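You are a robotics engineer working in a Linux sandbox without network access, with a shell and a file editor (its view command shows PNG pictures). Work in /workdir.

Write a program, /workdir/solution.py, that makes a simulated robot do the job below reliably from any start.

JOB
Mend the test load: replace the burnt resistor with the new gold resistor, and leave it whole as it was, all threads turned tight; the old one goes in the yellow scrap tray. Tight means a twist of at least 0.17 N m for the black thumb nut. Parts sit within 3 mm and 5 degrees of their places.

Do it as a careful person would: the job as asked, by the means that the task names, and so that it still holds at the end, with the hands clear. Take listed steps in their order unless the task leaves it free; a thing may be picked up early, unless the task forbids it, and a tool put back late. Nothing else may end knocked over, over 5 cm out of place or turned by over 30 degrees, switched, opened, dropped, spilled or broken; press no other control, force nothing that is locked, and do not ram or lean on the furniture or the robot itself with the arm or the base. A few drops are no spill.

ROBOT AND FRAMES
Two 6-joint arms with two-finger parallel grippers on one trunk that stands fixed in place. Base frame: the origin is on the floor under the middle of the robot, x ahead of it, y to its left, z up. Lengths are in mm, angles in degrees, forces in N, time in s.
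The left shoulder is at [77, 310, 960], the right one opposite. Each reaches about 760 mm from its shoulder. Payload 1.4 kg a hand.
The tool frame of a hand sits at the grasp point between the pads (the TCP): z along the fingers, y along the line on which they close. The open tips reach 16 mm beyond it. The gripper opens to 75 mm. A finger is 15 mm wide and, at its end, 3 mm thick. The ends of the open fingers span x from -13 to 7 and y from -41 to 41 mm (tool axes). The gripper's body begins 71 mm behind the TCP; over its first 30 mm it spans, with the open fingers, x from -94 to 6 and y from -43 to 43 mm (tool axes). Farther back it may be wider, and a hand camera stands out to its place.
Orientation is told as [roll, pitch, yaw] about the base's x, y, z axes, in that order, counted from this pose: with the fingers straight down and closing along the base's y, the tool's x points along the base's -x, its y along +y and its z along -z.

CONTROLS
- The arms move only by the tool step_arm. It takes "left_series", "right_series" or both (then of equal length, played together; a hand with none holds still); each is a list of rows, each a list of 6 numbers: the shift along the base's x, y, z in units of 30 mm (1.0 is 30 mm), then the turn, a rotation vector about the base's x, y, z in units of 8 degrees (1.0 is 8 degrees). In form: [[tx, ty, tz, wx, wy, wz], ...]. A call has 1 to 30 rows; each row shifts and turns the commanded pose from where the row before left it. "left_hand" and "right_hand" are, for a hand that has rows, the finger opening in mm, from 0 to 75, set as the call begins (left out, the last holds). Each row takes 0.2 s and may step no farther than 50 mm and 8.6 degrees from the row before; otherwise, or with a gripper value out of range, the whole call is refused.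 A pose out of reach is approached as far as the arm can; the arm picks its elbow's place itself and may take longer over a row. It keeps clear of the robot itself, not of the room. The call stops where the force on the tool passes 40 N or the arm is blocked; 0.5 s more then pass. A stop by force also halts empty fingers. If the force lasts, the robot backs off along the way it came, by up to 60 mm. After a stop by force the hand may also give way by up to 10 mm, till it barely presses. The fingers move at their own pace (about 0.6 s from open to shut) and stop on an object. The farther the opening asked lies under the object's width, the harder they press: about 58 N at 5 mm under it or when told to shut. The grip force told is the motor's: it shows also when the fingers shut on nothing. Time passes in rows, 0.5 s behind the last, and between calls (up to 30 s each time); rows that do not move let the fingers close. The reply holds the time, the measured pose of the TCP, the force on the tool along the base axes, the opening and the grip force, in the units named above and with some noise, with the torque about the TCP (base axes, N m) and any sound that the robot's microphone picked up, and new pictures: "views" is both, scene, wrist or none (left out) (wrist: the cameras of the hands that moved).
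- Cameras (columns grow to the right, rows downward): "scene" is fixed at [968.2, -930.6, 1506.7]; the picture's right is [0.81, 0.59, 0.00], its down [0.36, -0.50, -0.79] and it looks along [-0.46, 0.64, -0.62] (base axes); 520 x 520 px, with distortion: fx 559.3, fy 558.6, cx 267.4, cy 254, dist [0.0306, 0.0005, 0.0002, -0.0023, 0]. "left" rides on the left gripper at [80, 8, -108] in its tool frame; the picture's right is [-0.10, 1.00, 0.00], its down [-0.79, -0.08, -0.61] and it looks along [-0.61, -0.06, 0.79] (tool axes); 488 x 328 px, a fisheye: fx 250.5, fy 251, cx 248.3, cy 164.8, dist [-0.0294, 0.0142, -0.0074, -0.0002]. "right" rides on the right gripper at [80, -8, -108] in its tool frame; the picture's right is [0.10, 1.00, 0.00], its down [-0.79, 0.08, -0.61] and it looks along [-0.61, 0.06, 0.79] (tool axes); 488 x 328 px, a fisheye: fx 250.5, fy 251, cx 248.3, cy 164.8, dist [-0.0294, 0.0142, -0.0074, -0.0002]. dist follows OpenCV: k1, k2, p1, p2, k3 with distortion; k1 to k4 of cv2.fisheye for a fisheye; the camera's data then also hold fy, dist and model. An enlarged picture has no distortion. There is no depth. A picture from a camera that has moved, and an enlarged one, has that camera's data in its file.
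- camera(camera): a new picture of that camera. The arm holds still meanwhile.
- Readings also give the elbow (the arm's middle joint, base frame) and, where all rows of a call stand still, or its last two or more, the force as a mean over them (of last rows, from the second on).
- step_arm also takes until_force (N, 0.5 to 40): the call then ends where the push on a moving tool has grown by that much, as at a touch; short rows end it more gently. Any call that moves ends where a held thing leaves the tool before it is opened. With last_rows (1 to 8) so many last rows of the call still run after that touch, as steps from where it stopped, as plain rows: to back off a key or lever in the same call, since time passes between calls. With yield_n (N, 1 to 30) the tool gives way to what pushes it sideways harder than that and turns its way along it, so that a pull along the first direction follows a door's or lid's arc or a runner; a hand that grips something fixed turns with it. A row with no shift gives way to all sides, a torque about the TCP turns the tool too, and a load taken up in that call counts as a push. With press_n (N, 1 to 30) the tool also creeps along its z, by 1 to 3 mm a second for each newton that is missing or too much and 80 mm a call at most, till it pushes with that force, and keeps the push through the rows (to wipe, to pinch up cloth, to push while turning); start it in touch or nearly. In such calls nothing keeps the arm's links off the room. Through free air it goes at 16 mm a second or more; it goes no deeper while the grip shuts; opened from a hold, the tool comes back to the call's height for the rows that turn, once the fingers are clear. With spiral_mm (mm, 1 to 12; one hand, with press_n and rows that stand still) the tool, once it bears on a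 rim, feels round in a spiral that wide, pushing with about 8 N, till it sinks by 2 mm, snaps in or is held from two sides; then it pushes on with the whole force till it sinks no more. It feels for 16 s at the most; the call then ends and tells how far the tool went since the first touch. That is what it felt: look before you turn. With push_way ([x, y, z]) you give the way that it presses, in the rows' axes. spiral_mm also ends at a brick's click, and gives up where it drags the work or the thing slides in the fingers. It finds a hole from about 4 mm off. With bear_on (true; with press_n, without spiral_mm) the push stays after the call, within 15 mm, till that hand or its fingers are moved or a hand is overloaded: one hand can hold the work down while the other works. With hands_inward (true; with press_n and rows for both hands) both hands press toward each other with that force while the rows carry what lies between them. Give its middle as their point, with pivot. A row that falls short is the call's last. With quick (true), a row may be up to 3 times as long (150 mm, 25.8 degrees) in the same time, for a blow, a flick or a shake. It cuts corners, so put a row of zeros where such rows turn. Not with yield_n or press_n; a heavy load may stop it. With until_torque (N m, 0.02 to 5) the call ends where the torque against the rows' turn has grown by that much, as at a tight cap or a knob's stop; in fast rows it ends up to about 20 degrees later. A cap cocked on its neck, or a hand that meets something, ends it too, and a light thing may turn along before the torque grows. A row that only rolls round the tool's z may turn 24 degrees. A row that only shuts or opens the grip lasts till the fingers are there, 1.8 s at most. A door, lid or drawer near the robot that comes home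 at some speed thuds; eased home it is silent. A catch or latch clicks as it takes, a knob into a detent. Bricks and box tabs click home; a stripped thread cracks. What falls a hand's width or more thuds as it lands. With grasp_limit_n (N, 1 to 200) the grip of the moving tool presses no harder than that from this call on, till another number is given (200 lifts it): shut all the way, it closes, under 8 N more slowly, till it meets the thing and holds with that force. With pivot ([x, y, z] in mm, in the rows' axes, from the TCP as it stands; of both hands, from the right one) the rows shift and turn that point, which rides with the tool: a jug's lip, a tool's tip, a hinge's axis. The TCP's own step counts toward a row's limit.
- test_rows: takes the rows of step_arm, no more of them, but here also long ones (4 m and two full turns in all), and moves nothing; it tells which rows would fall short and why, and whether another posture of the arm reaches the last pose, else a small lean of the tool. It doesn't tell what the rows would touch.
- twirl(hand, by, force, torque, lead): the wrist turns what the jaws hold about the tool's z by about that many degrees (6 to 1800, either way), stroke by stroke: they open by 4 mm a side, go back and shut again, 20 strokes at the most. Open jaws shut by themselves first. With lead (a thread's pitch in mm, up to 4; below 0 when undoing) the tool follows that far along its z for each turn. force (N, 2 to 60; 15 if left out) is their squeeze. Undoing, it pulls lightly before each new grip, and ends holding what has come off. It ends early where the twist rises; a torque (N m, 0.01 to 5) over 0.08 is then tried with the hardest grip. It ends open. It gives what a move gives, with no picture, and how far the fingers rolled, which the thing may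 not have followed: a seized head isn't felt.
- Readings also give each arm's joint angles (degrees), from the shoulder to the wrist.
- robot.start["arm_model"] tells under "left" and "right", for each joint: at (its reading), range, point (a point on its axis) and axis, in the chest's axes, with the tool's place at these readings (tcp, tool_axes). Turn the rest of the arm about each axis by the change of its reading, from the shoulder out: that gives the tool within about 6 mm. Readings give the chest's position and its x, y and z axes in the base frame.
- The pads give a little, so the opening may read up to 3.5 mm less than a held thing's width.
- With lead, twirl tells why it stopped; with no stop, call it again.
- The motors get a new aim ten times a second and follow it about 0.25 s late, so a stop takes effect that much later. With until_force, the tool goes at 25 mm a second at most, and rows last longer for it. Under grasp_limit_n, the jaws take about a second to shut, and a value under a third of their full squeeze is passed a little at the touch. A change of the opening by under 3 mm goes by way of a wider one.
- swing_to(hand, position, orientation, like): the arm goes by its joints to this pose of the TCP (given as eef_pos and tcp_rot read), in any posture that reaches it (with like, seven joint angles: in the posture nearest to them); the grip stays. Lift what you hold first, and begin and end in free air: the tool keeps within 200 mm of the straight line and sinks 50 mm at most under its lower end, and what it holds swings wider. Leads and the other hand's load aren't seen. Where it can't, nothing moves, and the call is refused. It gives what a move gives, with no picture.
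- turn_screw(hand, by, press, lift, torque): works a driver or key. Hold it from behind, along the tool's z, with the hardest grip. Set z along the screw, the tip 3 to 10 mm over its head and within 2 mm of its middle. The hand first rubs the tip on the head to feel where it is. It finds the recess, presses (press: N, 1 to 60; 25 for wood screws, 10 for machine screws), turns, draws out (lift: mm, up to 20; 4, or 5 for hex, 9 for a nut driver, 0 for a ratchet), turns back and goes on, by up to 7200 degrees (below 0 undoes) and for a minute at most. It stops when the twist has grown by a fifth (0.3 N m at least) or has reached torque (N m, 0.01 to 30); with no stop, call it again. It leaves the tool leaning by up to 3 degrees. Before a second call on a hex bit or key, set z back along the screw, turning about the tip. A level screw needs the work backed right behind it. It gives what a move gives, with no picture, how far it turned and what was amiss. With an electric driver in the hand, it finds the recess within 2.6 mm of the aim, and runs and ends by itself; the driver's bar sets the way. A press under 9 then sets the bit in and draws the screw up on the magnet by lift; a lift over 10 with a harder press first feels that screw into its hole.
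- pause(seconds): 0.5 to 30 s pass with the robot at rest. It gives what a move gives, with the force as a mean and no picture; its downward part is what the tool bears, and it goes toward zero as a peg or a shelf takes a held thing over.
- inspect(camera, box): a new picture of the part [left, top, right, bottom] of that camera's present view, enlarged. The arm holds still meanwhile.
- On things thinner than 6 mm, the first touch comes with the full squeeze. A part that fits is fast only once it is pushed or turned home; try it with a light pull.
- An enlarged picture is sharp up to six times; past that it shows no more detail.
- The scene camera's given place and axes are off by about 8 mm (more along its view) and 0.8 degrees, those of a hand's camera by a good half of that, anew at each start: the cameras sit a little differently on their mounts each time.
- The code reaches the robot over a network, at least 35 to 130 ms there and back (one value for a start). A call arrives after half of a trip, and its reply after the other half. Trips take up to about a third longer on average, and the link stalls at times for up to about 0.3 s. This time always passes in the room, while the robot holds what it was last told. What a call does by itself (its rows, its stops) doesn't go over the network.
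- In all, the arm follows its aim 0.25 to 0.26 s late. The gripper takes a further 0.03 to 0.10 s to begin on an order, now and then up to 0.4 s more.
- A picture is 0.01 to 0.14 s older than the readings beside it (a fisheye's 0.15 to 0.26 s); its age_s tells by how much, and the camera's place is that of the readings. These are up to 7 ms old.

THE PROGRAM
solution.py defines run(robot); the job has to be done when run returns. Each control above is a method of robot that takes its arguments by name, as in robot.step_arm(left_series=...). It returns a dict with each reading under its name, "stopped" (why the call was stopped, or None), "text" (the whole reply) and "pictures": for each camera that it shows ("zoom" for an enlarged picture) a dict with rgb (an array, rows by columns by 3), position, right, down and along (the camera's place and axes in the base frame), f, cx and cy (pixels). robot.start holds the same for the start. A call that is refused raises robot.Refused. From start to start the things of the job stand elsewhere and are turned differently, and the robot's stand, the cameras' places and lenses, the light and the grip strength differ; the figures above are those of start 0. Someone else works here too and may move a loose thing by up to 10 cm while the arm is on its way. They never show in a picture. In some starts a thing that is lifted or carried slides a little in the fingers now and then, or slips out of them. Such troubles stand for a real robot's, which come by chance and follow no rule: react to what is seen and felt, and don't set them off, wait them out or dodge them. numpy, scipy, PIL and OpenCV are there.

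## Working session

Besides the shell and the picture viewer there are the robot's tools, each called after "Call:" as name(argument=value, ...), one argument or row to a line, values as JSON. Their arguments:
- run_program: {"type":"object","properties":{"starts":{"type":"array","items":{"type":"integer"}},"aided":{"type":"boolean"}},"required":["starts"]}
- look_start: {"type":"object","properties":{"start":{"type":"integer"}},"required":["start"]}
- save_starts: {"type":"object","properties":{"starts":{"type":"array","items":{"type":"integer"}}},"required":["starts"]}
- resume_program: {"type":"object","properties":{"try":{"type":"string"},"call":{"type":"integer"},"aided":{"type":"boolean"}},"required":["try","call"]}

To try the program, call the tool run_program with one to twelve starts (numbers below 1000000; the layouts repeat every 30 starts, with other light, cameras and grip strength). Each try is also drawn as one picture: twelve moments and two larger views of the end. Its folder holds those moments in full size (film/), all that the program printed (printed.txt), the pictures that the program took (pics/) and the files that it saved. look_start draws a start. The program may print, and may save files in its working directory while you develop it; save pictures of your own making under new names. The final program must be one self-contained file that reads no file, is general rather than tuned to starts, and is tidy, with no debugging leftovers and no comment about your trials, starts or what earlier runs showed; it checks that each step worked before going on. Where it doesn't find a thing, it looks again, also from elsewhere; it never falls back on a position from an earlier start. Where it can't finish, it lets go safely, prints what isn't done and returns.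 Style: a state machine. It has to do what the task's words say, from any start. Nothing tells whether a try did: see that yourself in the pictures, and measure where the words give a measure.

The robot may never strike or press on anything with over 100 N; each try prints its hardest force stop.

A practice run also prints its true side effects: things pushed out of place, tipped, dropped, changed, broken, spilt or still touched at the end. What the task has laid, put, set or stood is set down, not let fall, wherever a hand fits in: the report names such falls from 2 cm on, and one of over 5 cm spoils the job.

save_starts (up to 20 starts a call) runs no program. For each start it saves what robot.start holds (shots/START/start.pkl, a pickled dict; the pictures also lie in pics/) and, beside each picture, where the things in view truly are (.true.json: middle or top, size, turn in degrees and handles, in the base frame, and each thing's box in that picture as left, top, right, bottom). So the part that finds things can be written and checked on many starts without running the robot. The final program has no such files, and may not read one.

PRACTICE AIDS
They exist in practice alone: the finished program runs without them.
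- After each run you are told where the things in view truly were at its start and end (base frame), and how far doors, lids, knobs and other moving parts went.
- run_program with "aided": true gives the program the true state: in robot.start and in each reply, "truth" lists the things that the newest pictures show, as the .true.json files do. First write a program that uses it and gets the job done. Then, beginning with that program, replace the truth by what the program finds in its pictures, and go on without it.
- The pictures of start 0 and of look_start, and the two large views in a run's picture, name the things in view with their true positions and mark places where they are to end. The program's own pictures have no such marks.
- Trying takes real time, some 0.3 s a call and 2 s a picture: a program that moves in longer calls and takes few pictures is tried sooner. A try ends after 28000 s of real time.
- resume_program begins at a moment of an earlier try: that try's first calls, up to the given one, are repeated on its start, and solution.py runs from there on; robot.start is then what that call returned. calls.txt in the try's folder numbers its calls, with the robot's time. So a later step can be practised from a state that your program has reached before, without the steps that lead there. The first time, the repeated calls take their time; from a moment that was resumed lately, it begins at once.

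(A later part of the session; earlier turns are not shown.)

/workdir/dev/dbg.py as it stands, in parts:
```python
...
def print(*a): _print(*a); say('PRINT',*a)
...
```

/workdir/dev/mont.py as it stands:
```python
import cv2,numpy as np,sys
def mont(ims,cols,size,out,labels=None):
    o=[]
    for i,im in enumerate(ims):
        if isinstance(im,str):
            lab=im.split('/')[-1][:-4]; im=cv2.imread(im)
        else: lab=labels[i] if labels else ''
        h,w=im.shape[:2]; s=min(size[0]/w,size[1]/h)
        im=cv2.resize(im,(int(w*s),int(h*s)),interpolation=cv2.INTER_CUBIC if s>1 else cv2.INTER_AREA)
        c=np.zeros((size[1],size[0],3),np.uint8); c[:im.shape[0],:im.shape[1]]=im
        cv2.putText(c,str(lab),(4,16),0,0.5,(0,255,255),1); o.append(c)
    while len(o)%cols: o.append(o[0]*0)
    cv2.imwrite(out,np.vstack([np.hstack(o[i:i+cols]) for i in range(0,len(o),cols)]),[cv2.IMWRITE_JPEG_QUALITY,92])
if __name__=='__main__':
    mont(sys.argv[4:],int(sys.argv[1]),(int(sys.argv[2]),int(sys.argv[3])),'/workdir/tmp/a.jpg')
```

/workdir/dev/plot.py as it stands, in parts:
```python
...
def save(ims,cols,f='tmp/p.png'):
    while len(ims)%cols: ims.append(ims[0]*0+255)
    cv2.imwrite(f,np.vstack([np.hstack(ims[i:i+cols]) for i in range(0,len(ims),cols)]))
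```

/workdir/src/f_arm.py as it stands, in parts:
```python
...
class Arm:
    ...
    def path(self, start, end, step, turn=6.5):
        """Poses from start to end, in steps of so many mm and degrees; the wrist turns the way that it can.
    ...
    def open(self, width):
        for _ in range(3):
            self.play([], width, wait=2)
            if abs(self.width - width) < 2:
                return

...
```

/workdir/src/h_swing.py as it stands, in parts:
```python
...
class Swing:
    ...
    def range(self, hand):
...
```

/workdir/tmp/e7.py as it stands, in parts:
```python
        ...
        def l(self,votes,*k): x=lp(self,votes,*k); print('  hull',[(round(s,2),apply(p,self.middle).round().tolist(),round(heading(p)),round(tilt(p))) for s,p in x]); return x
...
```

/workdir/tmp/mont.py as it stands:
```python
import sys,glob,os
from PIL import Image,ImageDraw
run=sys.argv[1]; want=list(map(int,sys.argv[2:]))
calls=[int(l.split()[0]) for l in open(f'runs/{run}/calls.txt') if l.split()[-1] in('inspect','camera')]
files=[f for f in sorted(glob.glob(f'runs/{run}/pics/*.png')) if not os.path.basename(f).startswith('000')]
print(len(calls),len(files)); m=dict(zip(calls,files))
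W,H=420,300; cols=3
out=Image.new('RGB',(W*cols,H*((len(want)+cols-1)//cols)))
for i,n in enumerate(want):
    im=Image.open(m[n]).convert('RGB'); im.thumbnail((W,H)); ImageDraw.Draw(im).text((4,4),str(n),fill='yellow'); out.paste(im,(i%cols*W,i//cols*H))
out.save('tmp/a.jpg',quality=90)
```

View /workdir/runs/031_start165/film.png

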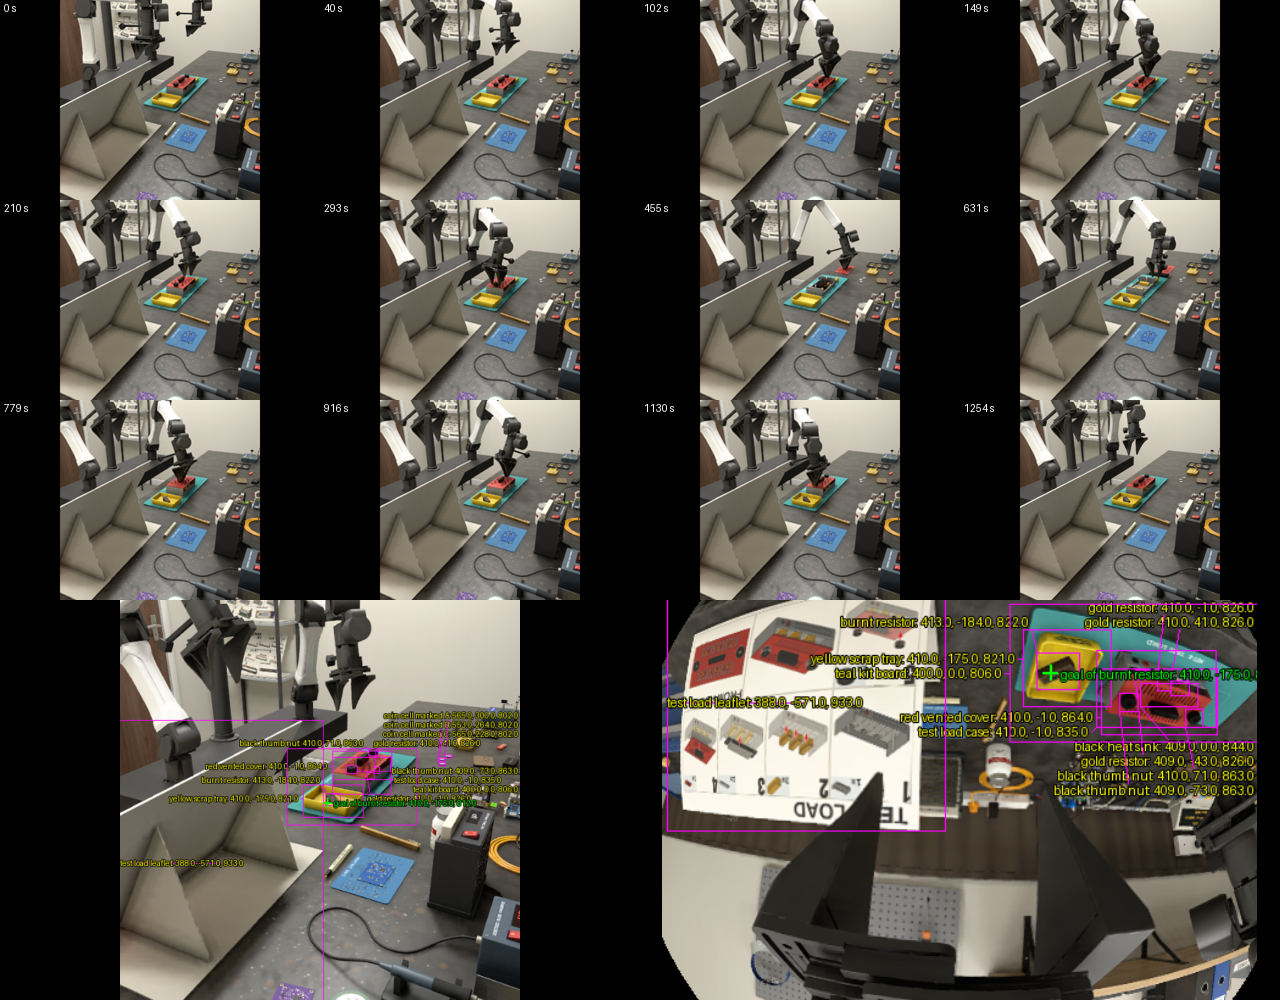

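View /workdir/runs/031_start167/film.png

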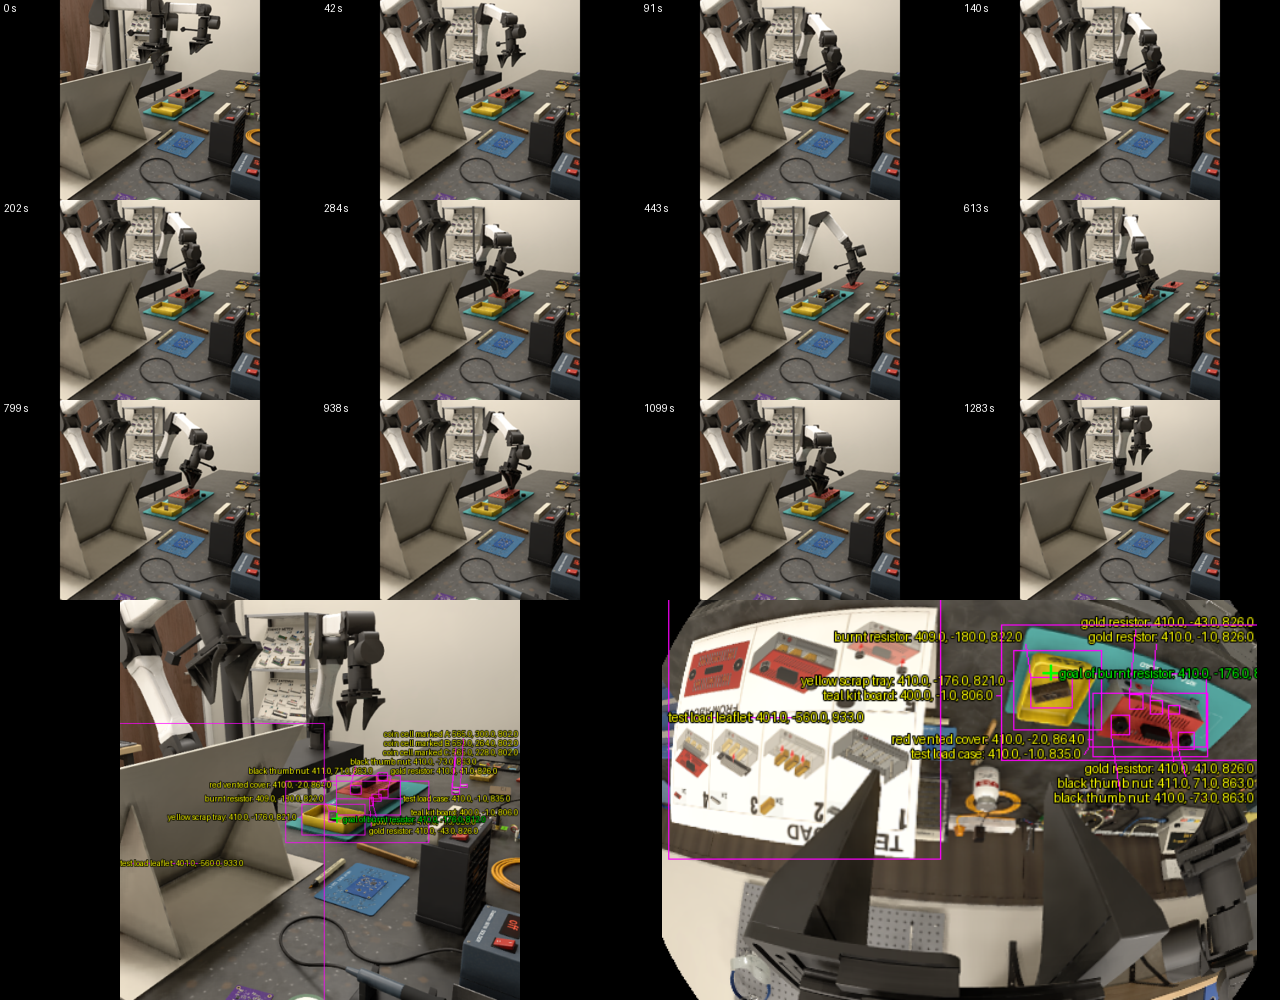

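```bash
cd /workdir && for s in 165; do awk '$2>500 && $2<660 && ($4=="inspect"||$4=="camera"){printf "%s(%s) ",$1,$2}' runs/031_start$s/calls.txt; echo; done; awk '$2>1020{printf "%s:%s:%s ",$1,$2,$4}' runs/031_start167/calls.txt | cut -c1-3500; sed -n 1935,2045p solution.py
```

```text
280(503.0) 293(516.5) 295(520.1) 297(523.0) 299(529.0) 302(532.5) 309(541.6) 315(547.2) 321(555.2) 323(558.4) 324(558.7) 326(562.0) 327(562.3) 329(565.6) 330(566.0) 332(574.9) 335(578.4) 342(587.6) 348(592.6) 351(598.3) 353(600.8) 367(615.6) 369(617.2) 371(620.9) 373(627.2) 376(630.7) 386(642.2) 388(647.5) 389(647.8) 391(649.7) 392(650.0) 395(653.8) 396(654.1) 
632:1020.8:step_arm 633:1021.9:step_arm 634:1023.7:step_arm 635:1023.9:inspect 636:1025.1:step_arm 637:1026.1:step_arm 638:1027.2:step_arm 639:1028.3:step_arm 640:1029.3:step_arm 641:1030.4:step_arm 642:1031.4:step_arm 643:1031.6:inspect 644:1033.1:step_arm 645:1034.2:step_arm 646:1035.4:step_arm 647:1037.1:step_arm 648:1040.9:step_arm 649:1041.0:inspect 650:1041.4:inspect 651:1045.2:step_arm 652:1045.3:inspect 653:1046.7:step_arm 654:1046.8:inspect 655:1050.1:step_arm 656:1050.3:inspect 657:1053.5:step_arm 658:1053.6:inspect 659:1058.8:step_arm 660:1060.1:step_arm 661:1064.3:step_arm 662:1066.9:step_arm 663:1067.1:inspect 664:1068.1:step_arm 665:1072.5:step_arm 666:1075.0:step_arm 667:1079.0:step_arm 668:1081.3:step_arm 669:1085.4:step_arm 670:1087.8:step_arm 671:1091.6:step_arm 672:1094.3:step_arm 673:1094.4:inspect 674:1095.4:step_arm 675:1099.2:step_arm 676:1101.6:step_arm 677:1105.9:step_arm 678:1108.3:step_arm 679:1112.3:step_arm 680:1114.8:step_arm 681:1119.0:step_arm 682:1121.5:step_arm 683:1121.7:inspect 684:1122.7:step_arm 685:1126.7:step_arm 686:1129.2:step_arm 687:1133.3:step_arm 688:1135.9:step_arm 689:1140.4:step_arm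 690:1143.1:step_arm 691:1147.1:step_arm 692:1149.8:step_arm 693:1149.9:inspect 694:1150.9:step_arm 695:1154.7:step_arm 696:1157.5:step_arm 697:1161.5:step_arm 698:1164.1:step_arm 699:1164.2:inspect 700:1164.5:inspect 701:1165.9:step_arm 702:1168.1:step_arm 703:1168.2:inspect 704:1169.4:step_arm 705:1170.5:step_arm 706:1171.6:step_arm 707:1172.6:step_arm 708:1173.7:step_arm 709:1174.7:step_arm 710:1174.8:inspect 711:1176.0:step_arm 712:1176.2:inspect 713:1177.8:step_arm 714:1178.8:step_arm 715:1180.0:step_arm 716:1182.1:step_arm 717:1185.8:step_arm 718:1186.0:inspect 719:1186.4:inspect 720:1190.1:step_arm 721:1190.3:inspect 722:1191.6:step_arm 723:1191.7:inspect 724:1194.7:step_arm 725:1194.9:inspect 726:1197.9:step_arm 727:1198.0:inspect 728:1203.0:step_arm 729:1204.2:step_arm 730:1208.9:step_arm 731:1211.6:step_arm 732:1211.7:inspect 733:1212.7:step_arm 734:1217.1:step_arm 735:1219.5:step_arm 736:1224.0:step_arm 737:1226.3:step_arm 738:1230.7:step_arm 739:1233.6:step_arm 740:1237.9:step_arm 741:1240.4:step_arm 742:1240.5:inspect 743:1241.5:step_arm 744:1245.9:step_arm 745:1248.5:step_arm 746:1253.1:step_arm 747:1255.5:step_arm 748:1260.1:step_arm 749:1262.9:step_arm 750:1267.3:step_arm 751:1269.9:step_arm 752:1270.0:inspect 753:1271.0:step_arm 754:1271.2:inspect 755:1271.4:inspect 756:1272.5:step_arm 757:1274.6:step_arm 758:1275.4:step_arm 759:1276.2:step_arm 760:1277.3:step_arm 761:1278.5:step_arm 762:1280.1:step_arm 763:1283.1:step_arm 
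        if arm.snapped:
            return self.begin
        arm.open(self.way.grip.opening)
        return self.grasp

    # ---- the nuts

    def unscrew(self):
        """Turns the nut, stroke by stroke, till it lifts off."""
        nut, swing = self.part, Swing(self.bench, self.part)
        self.goals, ends = self.bench.parking(nut), (swing.low, swing.high)
        swing.measure(*ends, nut.rise + 6, swing.grip.opening)
        if nut.rise:
            nut.rise = swing.rise_seen()
        self.arm.go(swing.at(swing.low, nut.rise), step=4)
        safe = swing.strokes(THREAD_LENGTH - nut.rise - .2)    # after any later stroke the nut may be free
        for count in range(safe + swing.strokes(2.5)):
            swing.stroke(*ends, LIGHT_GRIP if count else HARD_GRIP)
            if count >= safe and self.takes_off(swing):
                return self.carry
            swing.back(*ends, count % 4 == 0)
        raise Setback("the nut does not come off")

    def takes_off(self, swing):
        """Tries the nut with a light pull, and keeps it if it leaves the stud."""
        nut, arm = self.part, self.arm
        hold = inverse(arm.tool) @ flat(*self.bench.where(nut)[:3, 3], heading(arm.tool) + 90)
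        arm.shut(FIRM_GRIP)
        if not self.leaves_stud():
            return False
        self.way, nut.hold, nut.seated, nut.rise = Way(0, swing.grip, hold), hold, False, THREAD_LENGTH
        return True

    def start_thread(self):
        """Sets the nut on its stud, gives it a first turn and tries whether it holds."""
        nut, arm, bench = self.part, self.arm, self.bench
        swing = Swing(bench, nut, [round(hand_angles(inverse(nut.hold))[1])])
        if swing.span < LEAST_SWING:
            self.goals = bench.parking(nut)
            return self.carry
        top = THREAD_LENGTH + 6
        bench.travel(swing.at(swing.high, top + 14))
        bench.sight_stud(nut)
        swing.measure(swing.high, swing.low, top + 5)
        for target in self.nudged(raised(nut.seat, top)):
            self.align(target)
            swing.sight(swing.high)
            swing.hand = inverse(flat(*nut.seat[:2, 3], nut.place[2, 3], swing.high)) @ arm.tool
            arm.feel(-top, 1.5, 2)
            nut.rise = THREAD_LENGTH - swing.advance
            arm.play(swing.arc(swing.high, swing.low, (THREAD_LENGTH - 2, nut.rise - 2), 8))
            arm.relax()
            if not self.takes_off(swing):
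                self.leave_on_thread()
                return self.begin
            arm.go(swing.at(swing.low, top + 5), swing.at(swing.high, top + 5))
        raise Setback("the thread does not take")

    def leave_on_thread(self):
        nut, arm = self.part, self.arm
        arm.relax()
        nut.place, nut.hold, nut.seated = raised(nut.seat, nut.rise), None, True
        arm.open(nut.grips[0].opening)
        arm.go(arm.above(arm.tool, 30), step=10)

    def run_down(self):
        """Turns the nut down in long strokes, to just short of its seat."""
        nut, arm = self.part, self.arm
        self.swing = swing = Swing(self.bench, nut)
        ends = swing.high, swing.low
        swing.measure(*ends, nut.rise + 6, swing.grip.opening)
        arm.go(swing.at(swing.high, nut.rise), step=4)
        for count in range(swing.strokes(nut.rise - .1)):
            swing.stroke(*ends, LIGHT_GRIP)
            swing.back(*ends, count % 4 == 0)
        rise = swing.rise_seen()
        if rise < 3.5:
            return self.tighten
        nut.rise = rise - 2
        arm.go(swing.at(swing.high, rise), step=4)
        if self.takes_off(swing):
            return self.carry
        raise Setback("the nut does not go down")

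    def tighten(self):
        """Turns the nut on in small steps till the twist, less the joints' friction, is twice well over what is asked."""
        arm, swing = self.arm, self.swing
        self.part.rise, friction, tight = 0.0, [], 0
        for _ in range(swing.strokes(3.5)):
            yaw, twist = swing.high - 6, 0.0
            arm.play([swing.at(swing.high, 0), swing.at(yaw, 0)])
            friction.append(max(swing.twist(), .05))
            arm.shut(HARD_GRIP)
            while yaw > swing.low:
                yaw = max(yaw - (5 if twist > TIGHT / 2 or yaw > swing.high - 12 else 12), swing.low)
                arm.play([swing.at(yaw, 0)])
                twist = swing.twist() - np.mean(friction)
                tight = tight + 1 if twist > 1.6 * TIGHT else 0
                if tight == 2:
                    self.leave_on_thread()
                    return self.finish
            swing.back(swing.high, swing.low, True)
        raise Setback("the nut does not get tight")

    # ---- ends and setbacks

    def withdraw(self):
        self.bench.look_down_on((-20, 0), 190)
        print("The test load is mended.")
        return self.finish
```

```bash
cd /workdir && python tmp/mont.py 031_start165 302 309 315 321 323 326 329 332 335 342 348 367 && cp tmp/a.jpg tmp/a165.jpg && python tmp/mont.py 031_start167 635 643 649 663 683 699 703 712 718 732 752 754 && cp tmp/a.jpg tmp/a167.jpg; sed -n 300,345p runs/031_start165/calls.txt | tr '\n' ';'
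```

```text
193 193
185 185
300 530.6 s step_arm;301 532.4 s step_arm;302 532.5 s inspect;303 534.5 s step_arm;304 536.3 s step_arm;305 537.2 s step_arm;306 538.2 s step_arm;307 539.2 s step_arm;308 541.5 s step_arm;309 541.6 s inspect;310 542.8 s step_arm;311 543.7 s step_arm;312 544.7 s step_arm;313 545.6 s step_arm;314 547.1 s step_arm;315 547.2 s inspect;316 548.1 s step_arm;317 549.1 s step_arm;318 550.0 s step_arm;319 552.0 s step_arm;320 555.2 s step_arm;321 555.2 s camera;322 558.3 s step_arm;323 558.4 s inspect;324 558.7 s inspect;325 561.9 s step_arm;326 562.0 s inspect;327 562.3 s inspect;328 565.5 s step_arm;329 565.6 s inspect;330 566.0 s inspect;331 574.9 s step_arm;332 574.9 s inspect;333 576.5 s step_arm;334 578.3 s step_arm;335 578.4 s inspect;336 580.4 s step_arm;337 582.2 s step_arm;338 583.2 s step_arm;339 584.2 s step_arm;340 585.1 s step_arm;341 587.5 s step_arm;342 587.6 s inspect;343 588.7 s step_arm;344 589.7 s step_arm;345 590.7 s step_arm;
```

View /workdir/tmp/a165.jpg

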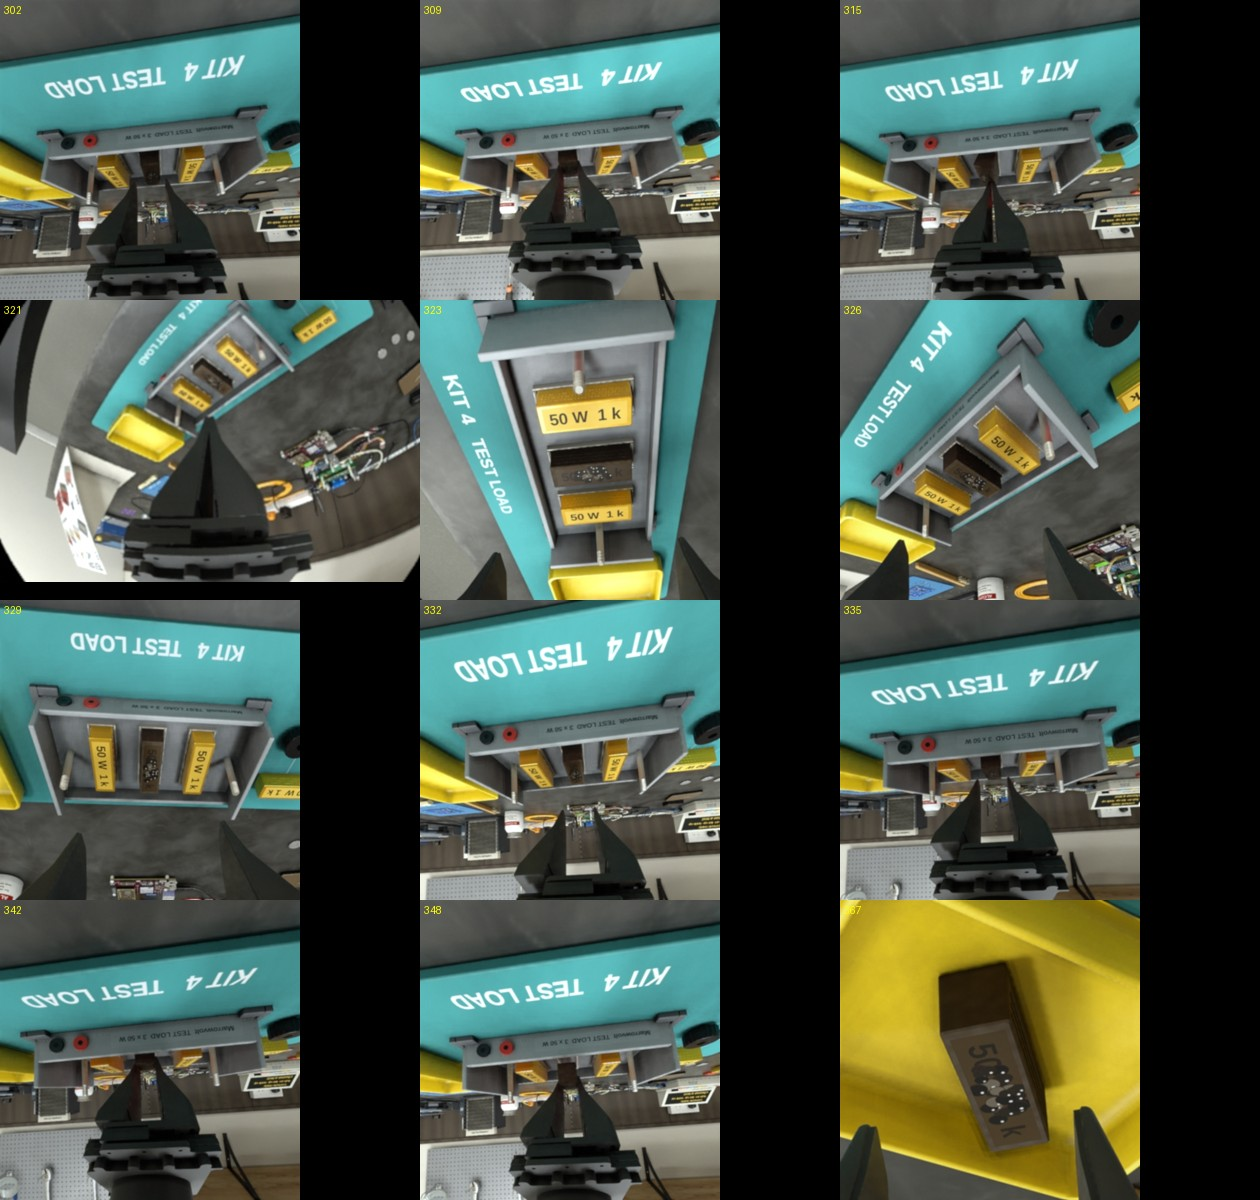

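View /workdir/tmp/a167.jpg

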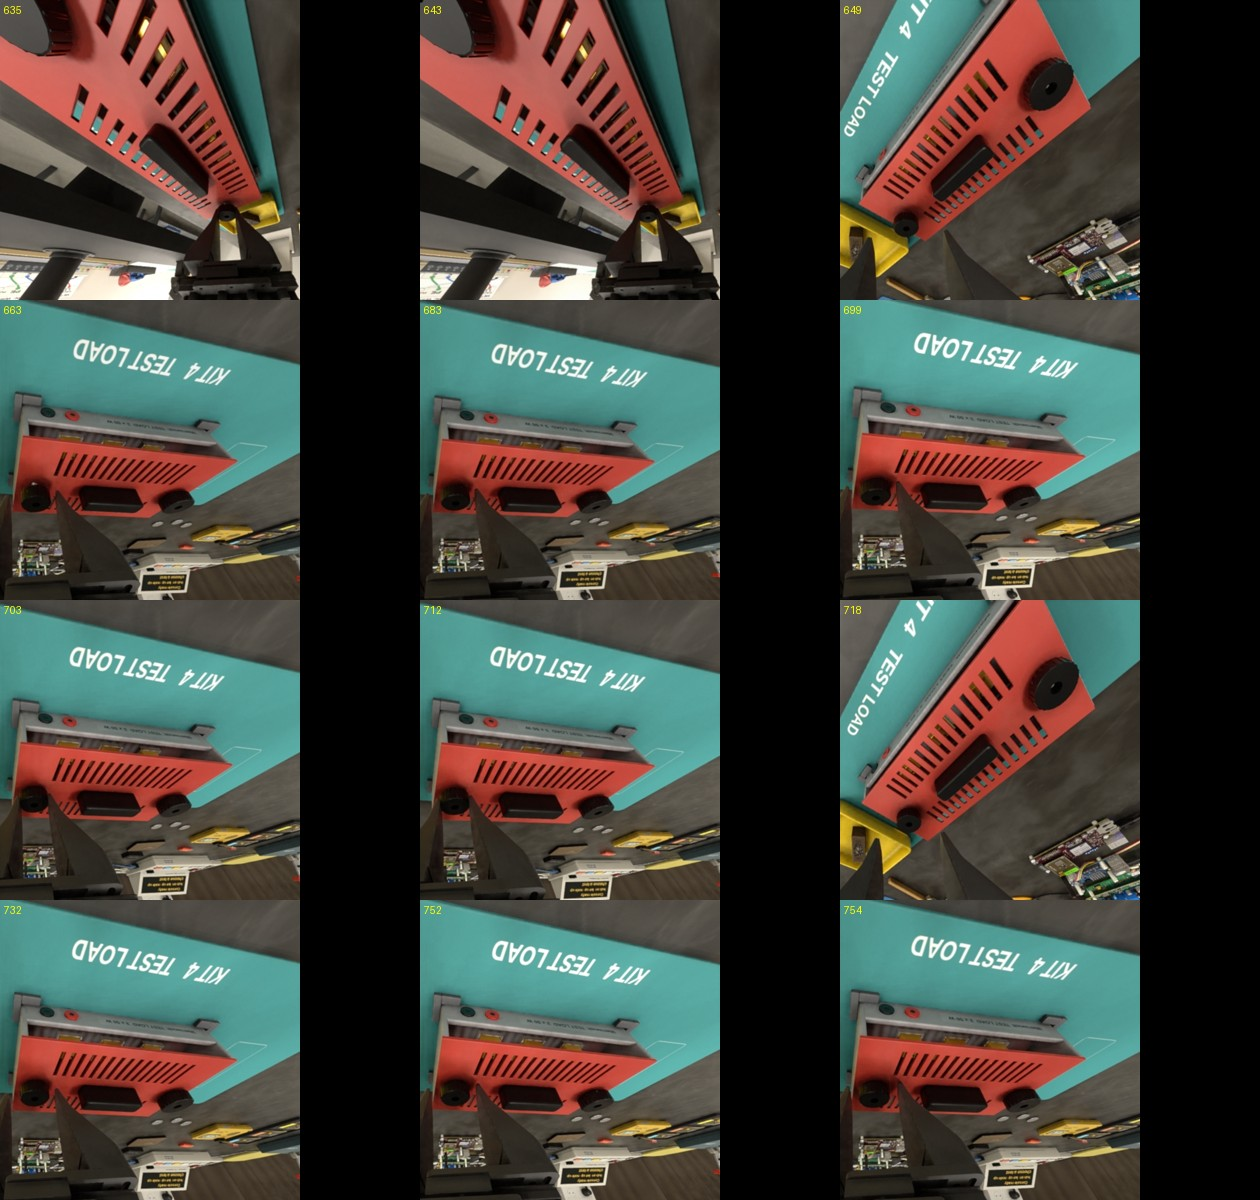

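```bash
cd /workdir && for s in 159 162 163 164; do echo "== $s"; awk '$4=="camera"{printf "%s(%s) ",$1,$2}' runs/031_start$s/calls.txt; echo; done; python - <<'E'
from PIL import Image
out=Image.new('RGB',(1280,1200))
for i,s in enumerate((159,162,163,164)):
    im=Image.open(f'/workdir/runs/031_start{s}/film.png').convert('RGB').crop((0,0,1280,600)).resize((640,300))
    out.paste(im,(i%2*640,i//2*300))
import glob
for i,s in enumerate(range(156,168)):
    f=sorted(glob.glob(f'/workdir/runs/031_start{s}/film/*'))
    if i==0: print(f)
E
```

```text
== 159
3(4.9) 15(22.8) 23(39.3) 34(59.3) 115(224.1) 224(432.8) 266(487.7) 
== 162
4(8.3) 16(25.8) 24(43.6) 35(63.2) 104(208.5) 183(368.6) 221(417.7) 307(527.1) 
== 163
3(6.7) 15(24.1) 23(40.5) 34(63.5) 120(230.0) 133(247.5) 278(483.9) 318(535.8) 672(1030.4) 
== 164
2(1.4) 14(18.8) 22(37.0) 33(55.7) 114(216.5) 195(376.5) 236(428.3) 378(597.6) 
['/workdir/runs/031_start156/film/00_0s.png', '/workdir/runs/031_start156/film/01_40s.png', '/workdir/runs/031_start156/film/02_89s.png', '/workdir/runs/031_start156/film/03_135s.png', '/workdir/runs/031_start156/film/04_188s.png', '/workdir/runs/031_start156/film/05_266s.png', '/workdir/runs/031_start156/film/06_410s.png', '/workdir/runs/031_start156/film/07_566s.png', '/workdir/runs/031_start156/film/08_739s.png', '/workdir/runs/031_start156/film/09_867s.png', '/workdir/runs/031_start156/film/10_1015s.png', '/workdir/runs/031_start156/film/11_1146s.png']
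```

```bash
cd /workdir && for s in 159 162 163 164; do echo "== $s"; case $s in 159) a=330;b=440;; 162) a=285;b=325;; 163) a=110;b=150;; 164) a=360;b=395;; esac; awk -v a=$a -v b=$b '$1>a && $1<b && ($4=="inspect"||$4=="camera"){printf "%s ",$1}' runs/031_start$s/calls.txt; echo; done; python - <<'E'
import glob,os
from PIL import Image,ImageDraw
def pics(s):
    run=f'031_start{s}'
    calls=[(int(l.split()[0]),l.split()[-1]) for l in open(f'/workdir/runs/{run}/calls.txt') if l.split()[-1] in('inspect','camera')]
    files=[f for f in sorted(glob.glob(f'/workdir/runs/{run}/pics/*.png')) if not os.path.basename(f).startswith('000')]
    return calls,files
W,H=320,240
out=Image.new('RGB',(W*4,H*5))
for r,(s,first,n) in enumerate(((162,34,307),(163,120,133),(164,236,378))):
    calls,files=pics(s)
    idx=[c[0] for c in calls]
    k=idx.index(n)
    j=min(range(len(idx)),key=lambda i:abs(idx[i]-first))
    for c,i in enumerate((j,k-1,k,k+1)):
        im=Image.open(files[i]).convert('RGB'); im.thumbnail((W,H)); ImageDraw.Draw(im).text((4,4),f'{s}:{idx[i]}',fill='yellow'); out.paste(im,(c*W,r*H))
calls,files=pics(159); idx=[c[0] for c in calls]
sel=[i for i,n in enumerate(idx) if 335<n<420]
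sel=sel[::max(1,len(sel)//8)][:8]
for c,i in enumerate(sel):
    im=Image.open(files[i]).convert('RGB'); im.thumbnail((W,H)); ImageDraw.Draw(im).text((4,4),f'159:{idx[i]}',fill='yellow'); out.paste(im,(c%4*W,(3+c//4)*H))
out.save('/workdir/tmp/a.jpg',quality=90)
out=Image.new('RGB',(320*4,300*3))
for i,s in enumerate(range(156,168)):
    im=Image.open(sorted(glob.glob(f'/workdir/runs/031_start{s}/film/*'))[-1]).convert('RGB')
    w,h=im.size
    im=im.crop((int(w*.25),int(h*.15),int(w*.85),int(h*.7))).resize((320,300)); ImageDraw.Draw(im).text((4,4),str(s),fill='yellow'); out.paste(im,(i%4*320,i//4*300))
out.save('/workdir/tmp/ends.jpg',quality=92)
E
```

```text
== 159
331 332 339 340 342 343 350 352 362 364 366 368 371 382 384 385 387 388 390 391 399 400 402 404 407 417 419 420 425 426 428 429 431 432 436 437 
== 162
296 298 300 302 303 307 309 311 313 315 318 
== 163
115 117 118 120 122 123 125 126 130 131 133 135 137 139 141 146 
== 164
368 369 371 373 374 378 380 382 384 386 389 
```

View /workdir/tmp/a.jpg

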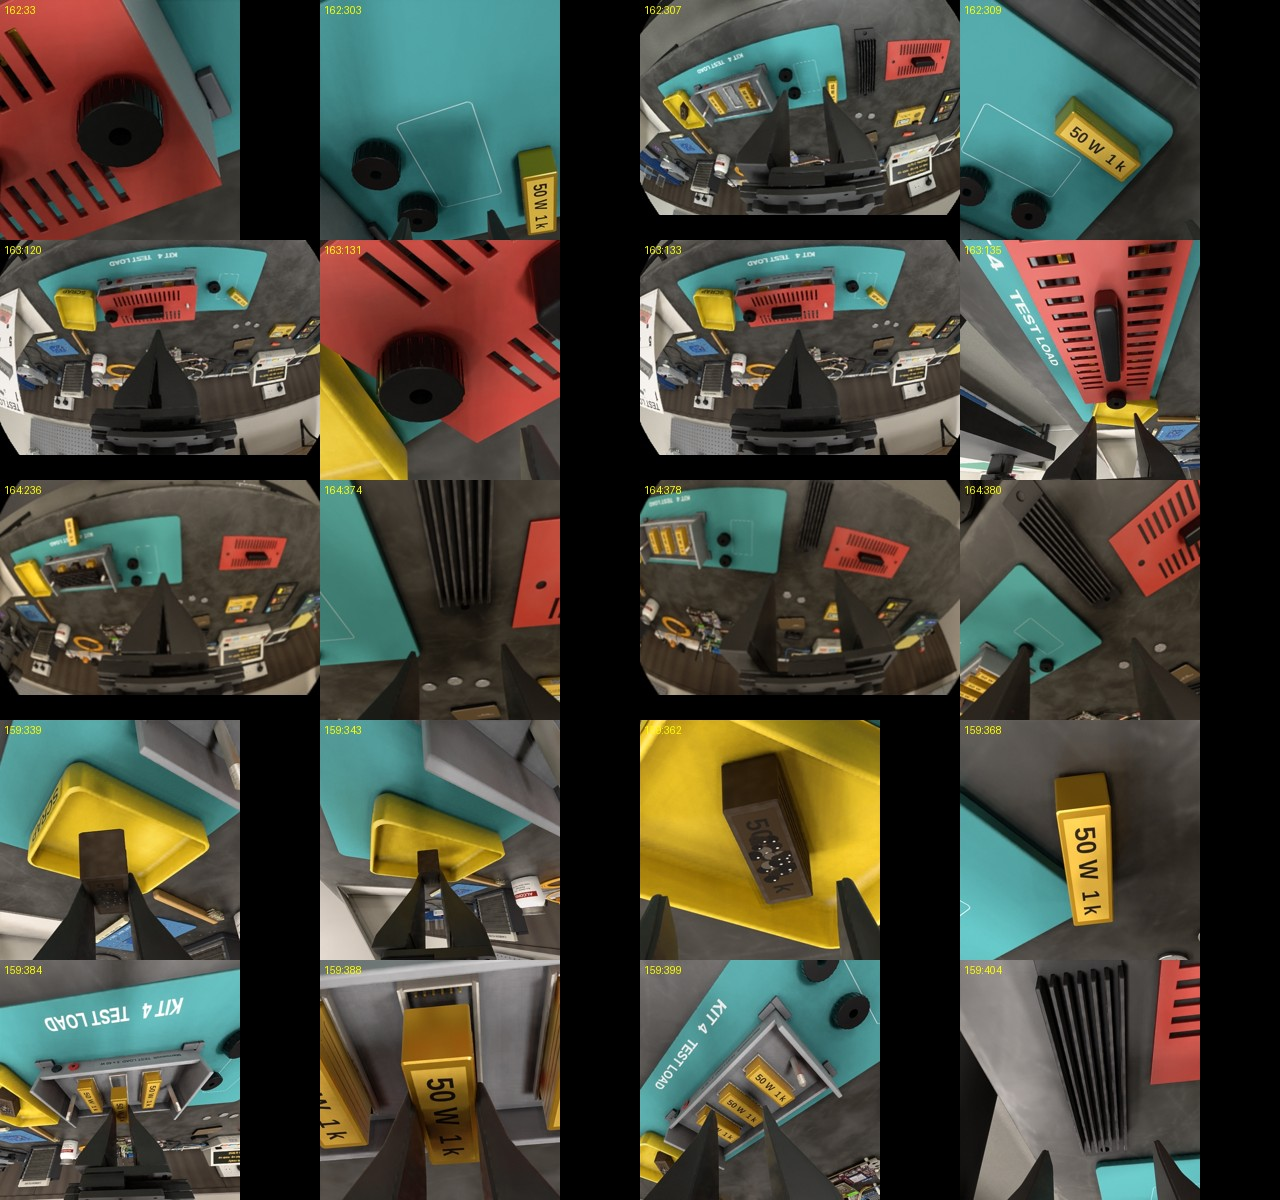

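View /workdir/tmp/ends.jpg

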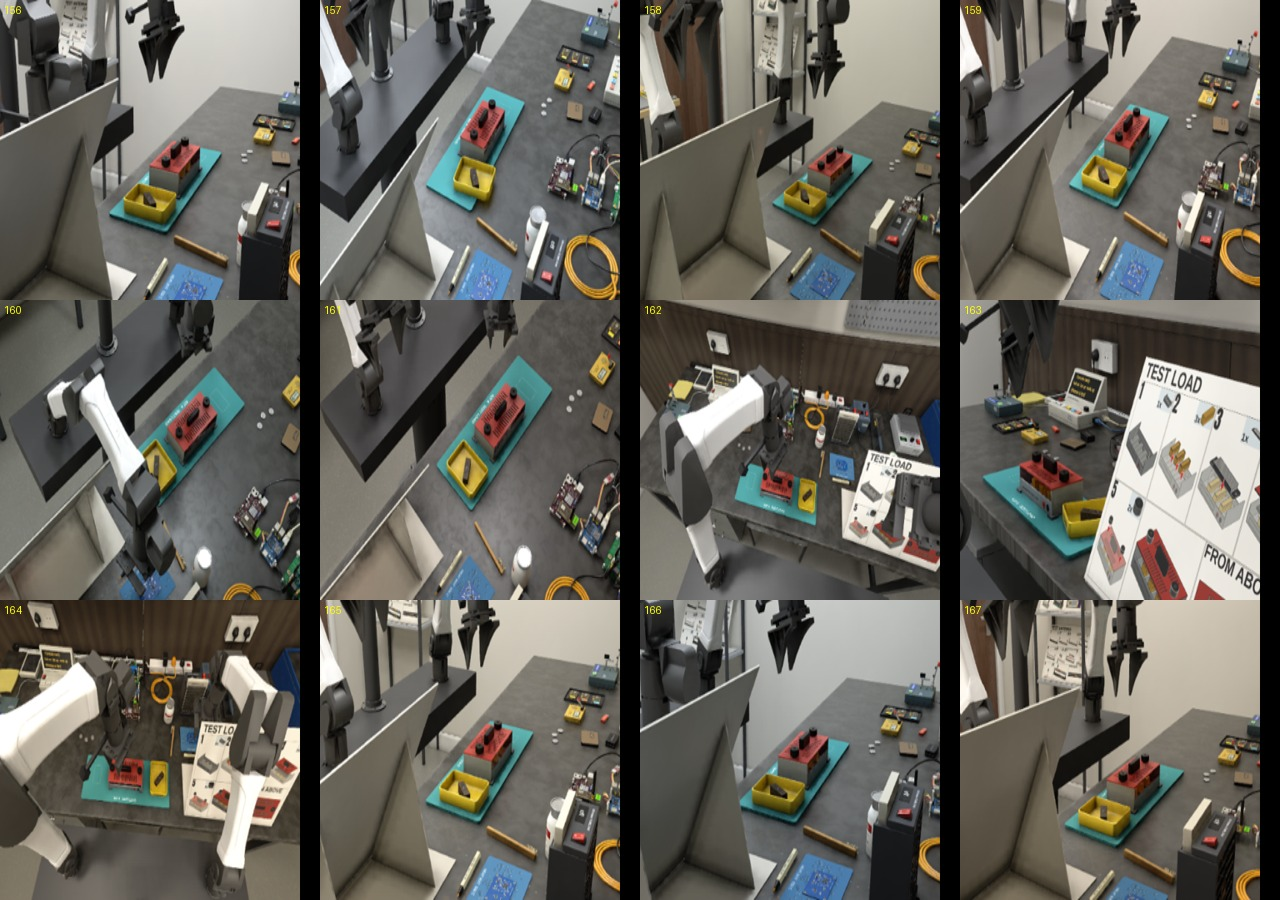

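```bash
cd /workdir && cmp solution.py runs/031_start167/solution.py && echo same; grep -n -i -E "truth|start [0-9]|trial|debug|run [0-9]|TODO|np\.load|pickle" solution.py | head; grep -n "^import\|^from" solution.py; grep -n "print(" solution.py
```

```text
same
971:            trial = (middles + random.normal(0, spread * self.size[0] / 4, (count, 3)),
973:            gains = score(*trial) - scores
975:            middles[better], turns[better], scores = trial[0][better], trial[1][better], scores + better * gains
6:import re
7:from collections import namedtuple
8:from contextlib import suppress
9:from functools import cache
10:from itertools import combinations, product
12:import cv2
13:import numpy as np
14:from numpy.linalg import inv as inverse
15:from scipy.ndimage import map_coordinates, uniform_filter
16:from scipy.spatial import ConvexHull
17:from scipy.spatial.transform import Rotation
1372:                cv2.fillConvexPoly(open_ground, footprint(apply(other.place, other.shape.corners)[:, :2] - MAP[0, 0]), 0)
1376:            outline = footprint(apply(flat(0, 0, 0, yaw), part.shape.corners)[:, :2] + 55 * MAP_STEP)
1478:def footprint(points):
1632:                print(f"Could not {self.agenda[0].words}: {mishap}")
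2043:        print("The test load is mended.")
2077:        print("Not done: " + "; ".join(step.words for step in self.agenda))
```

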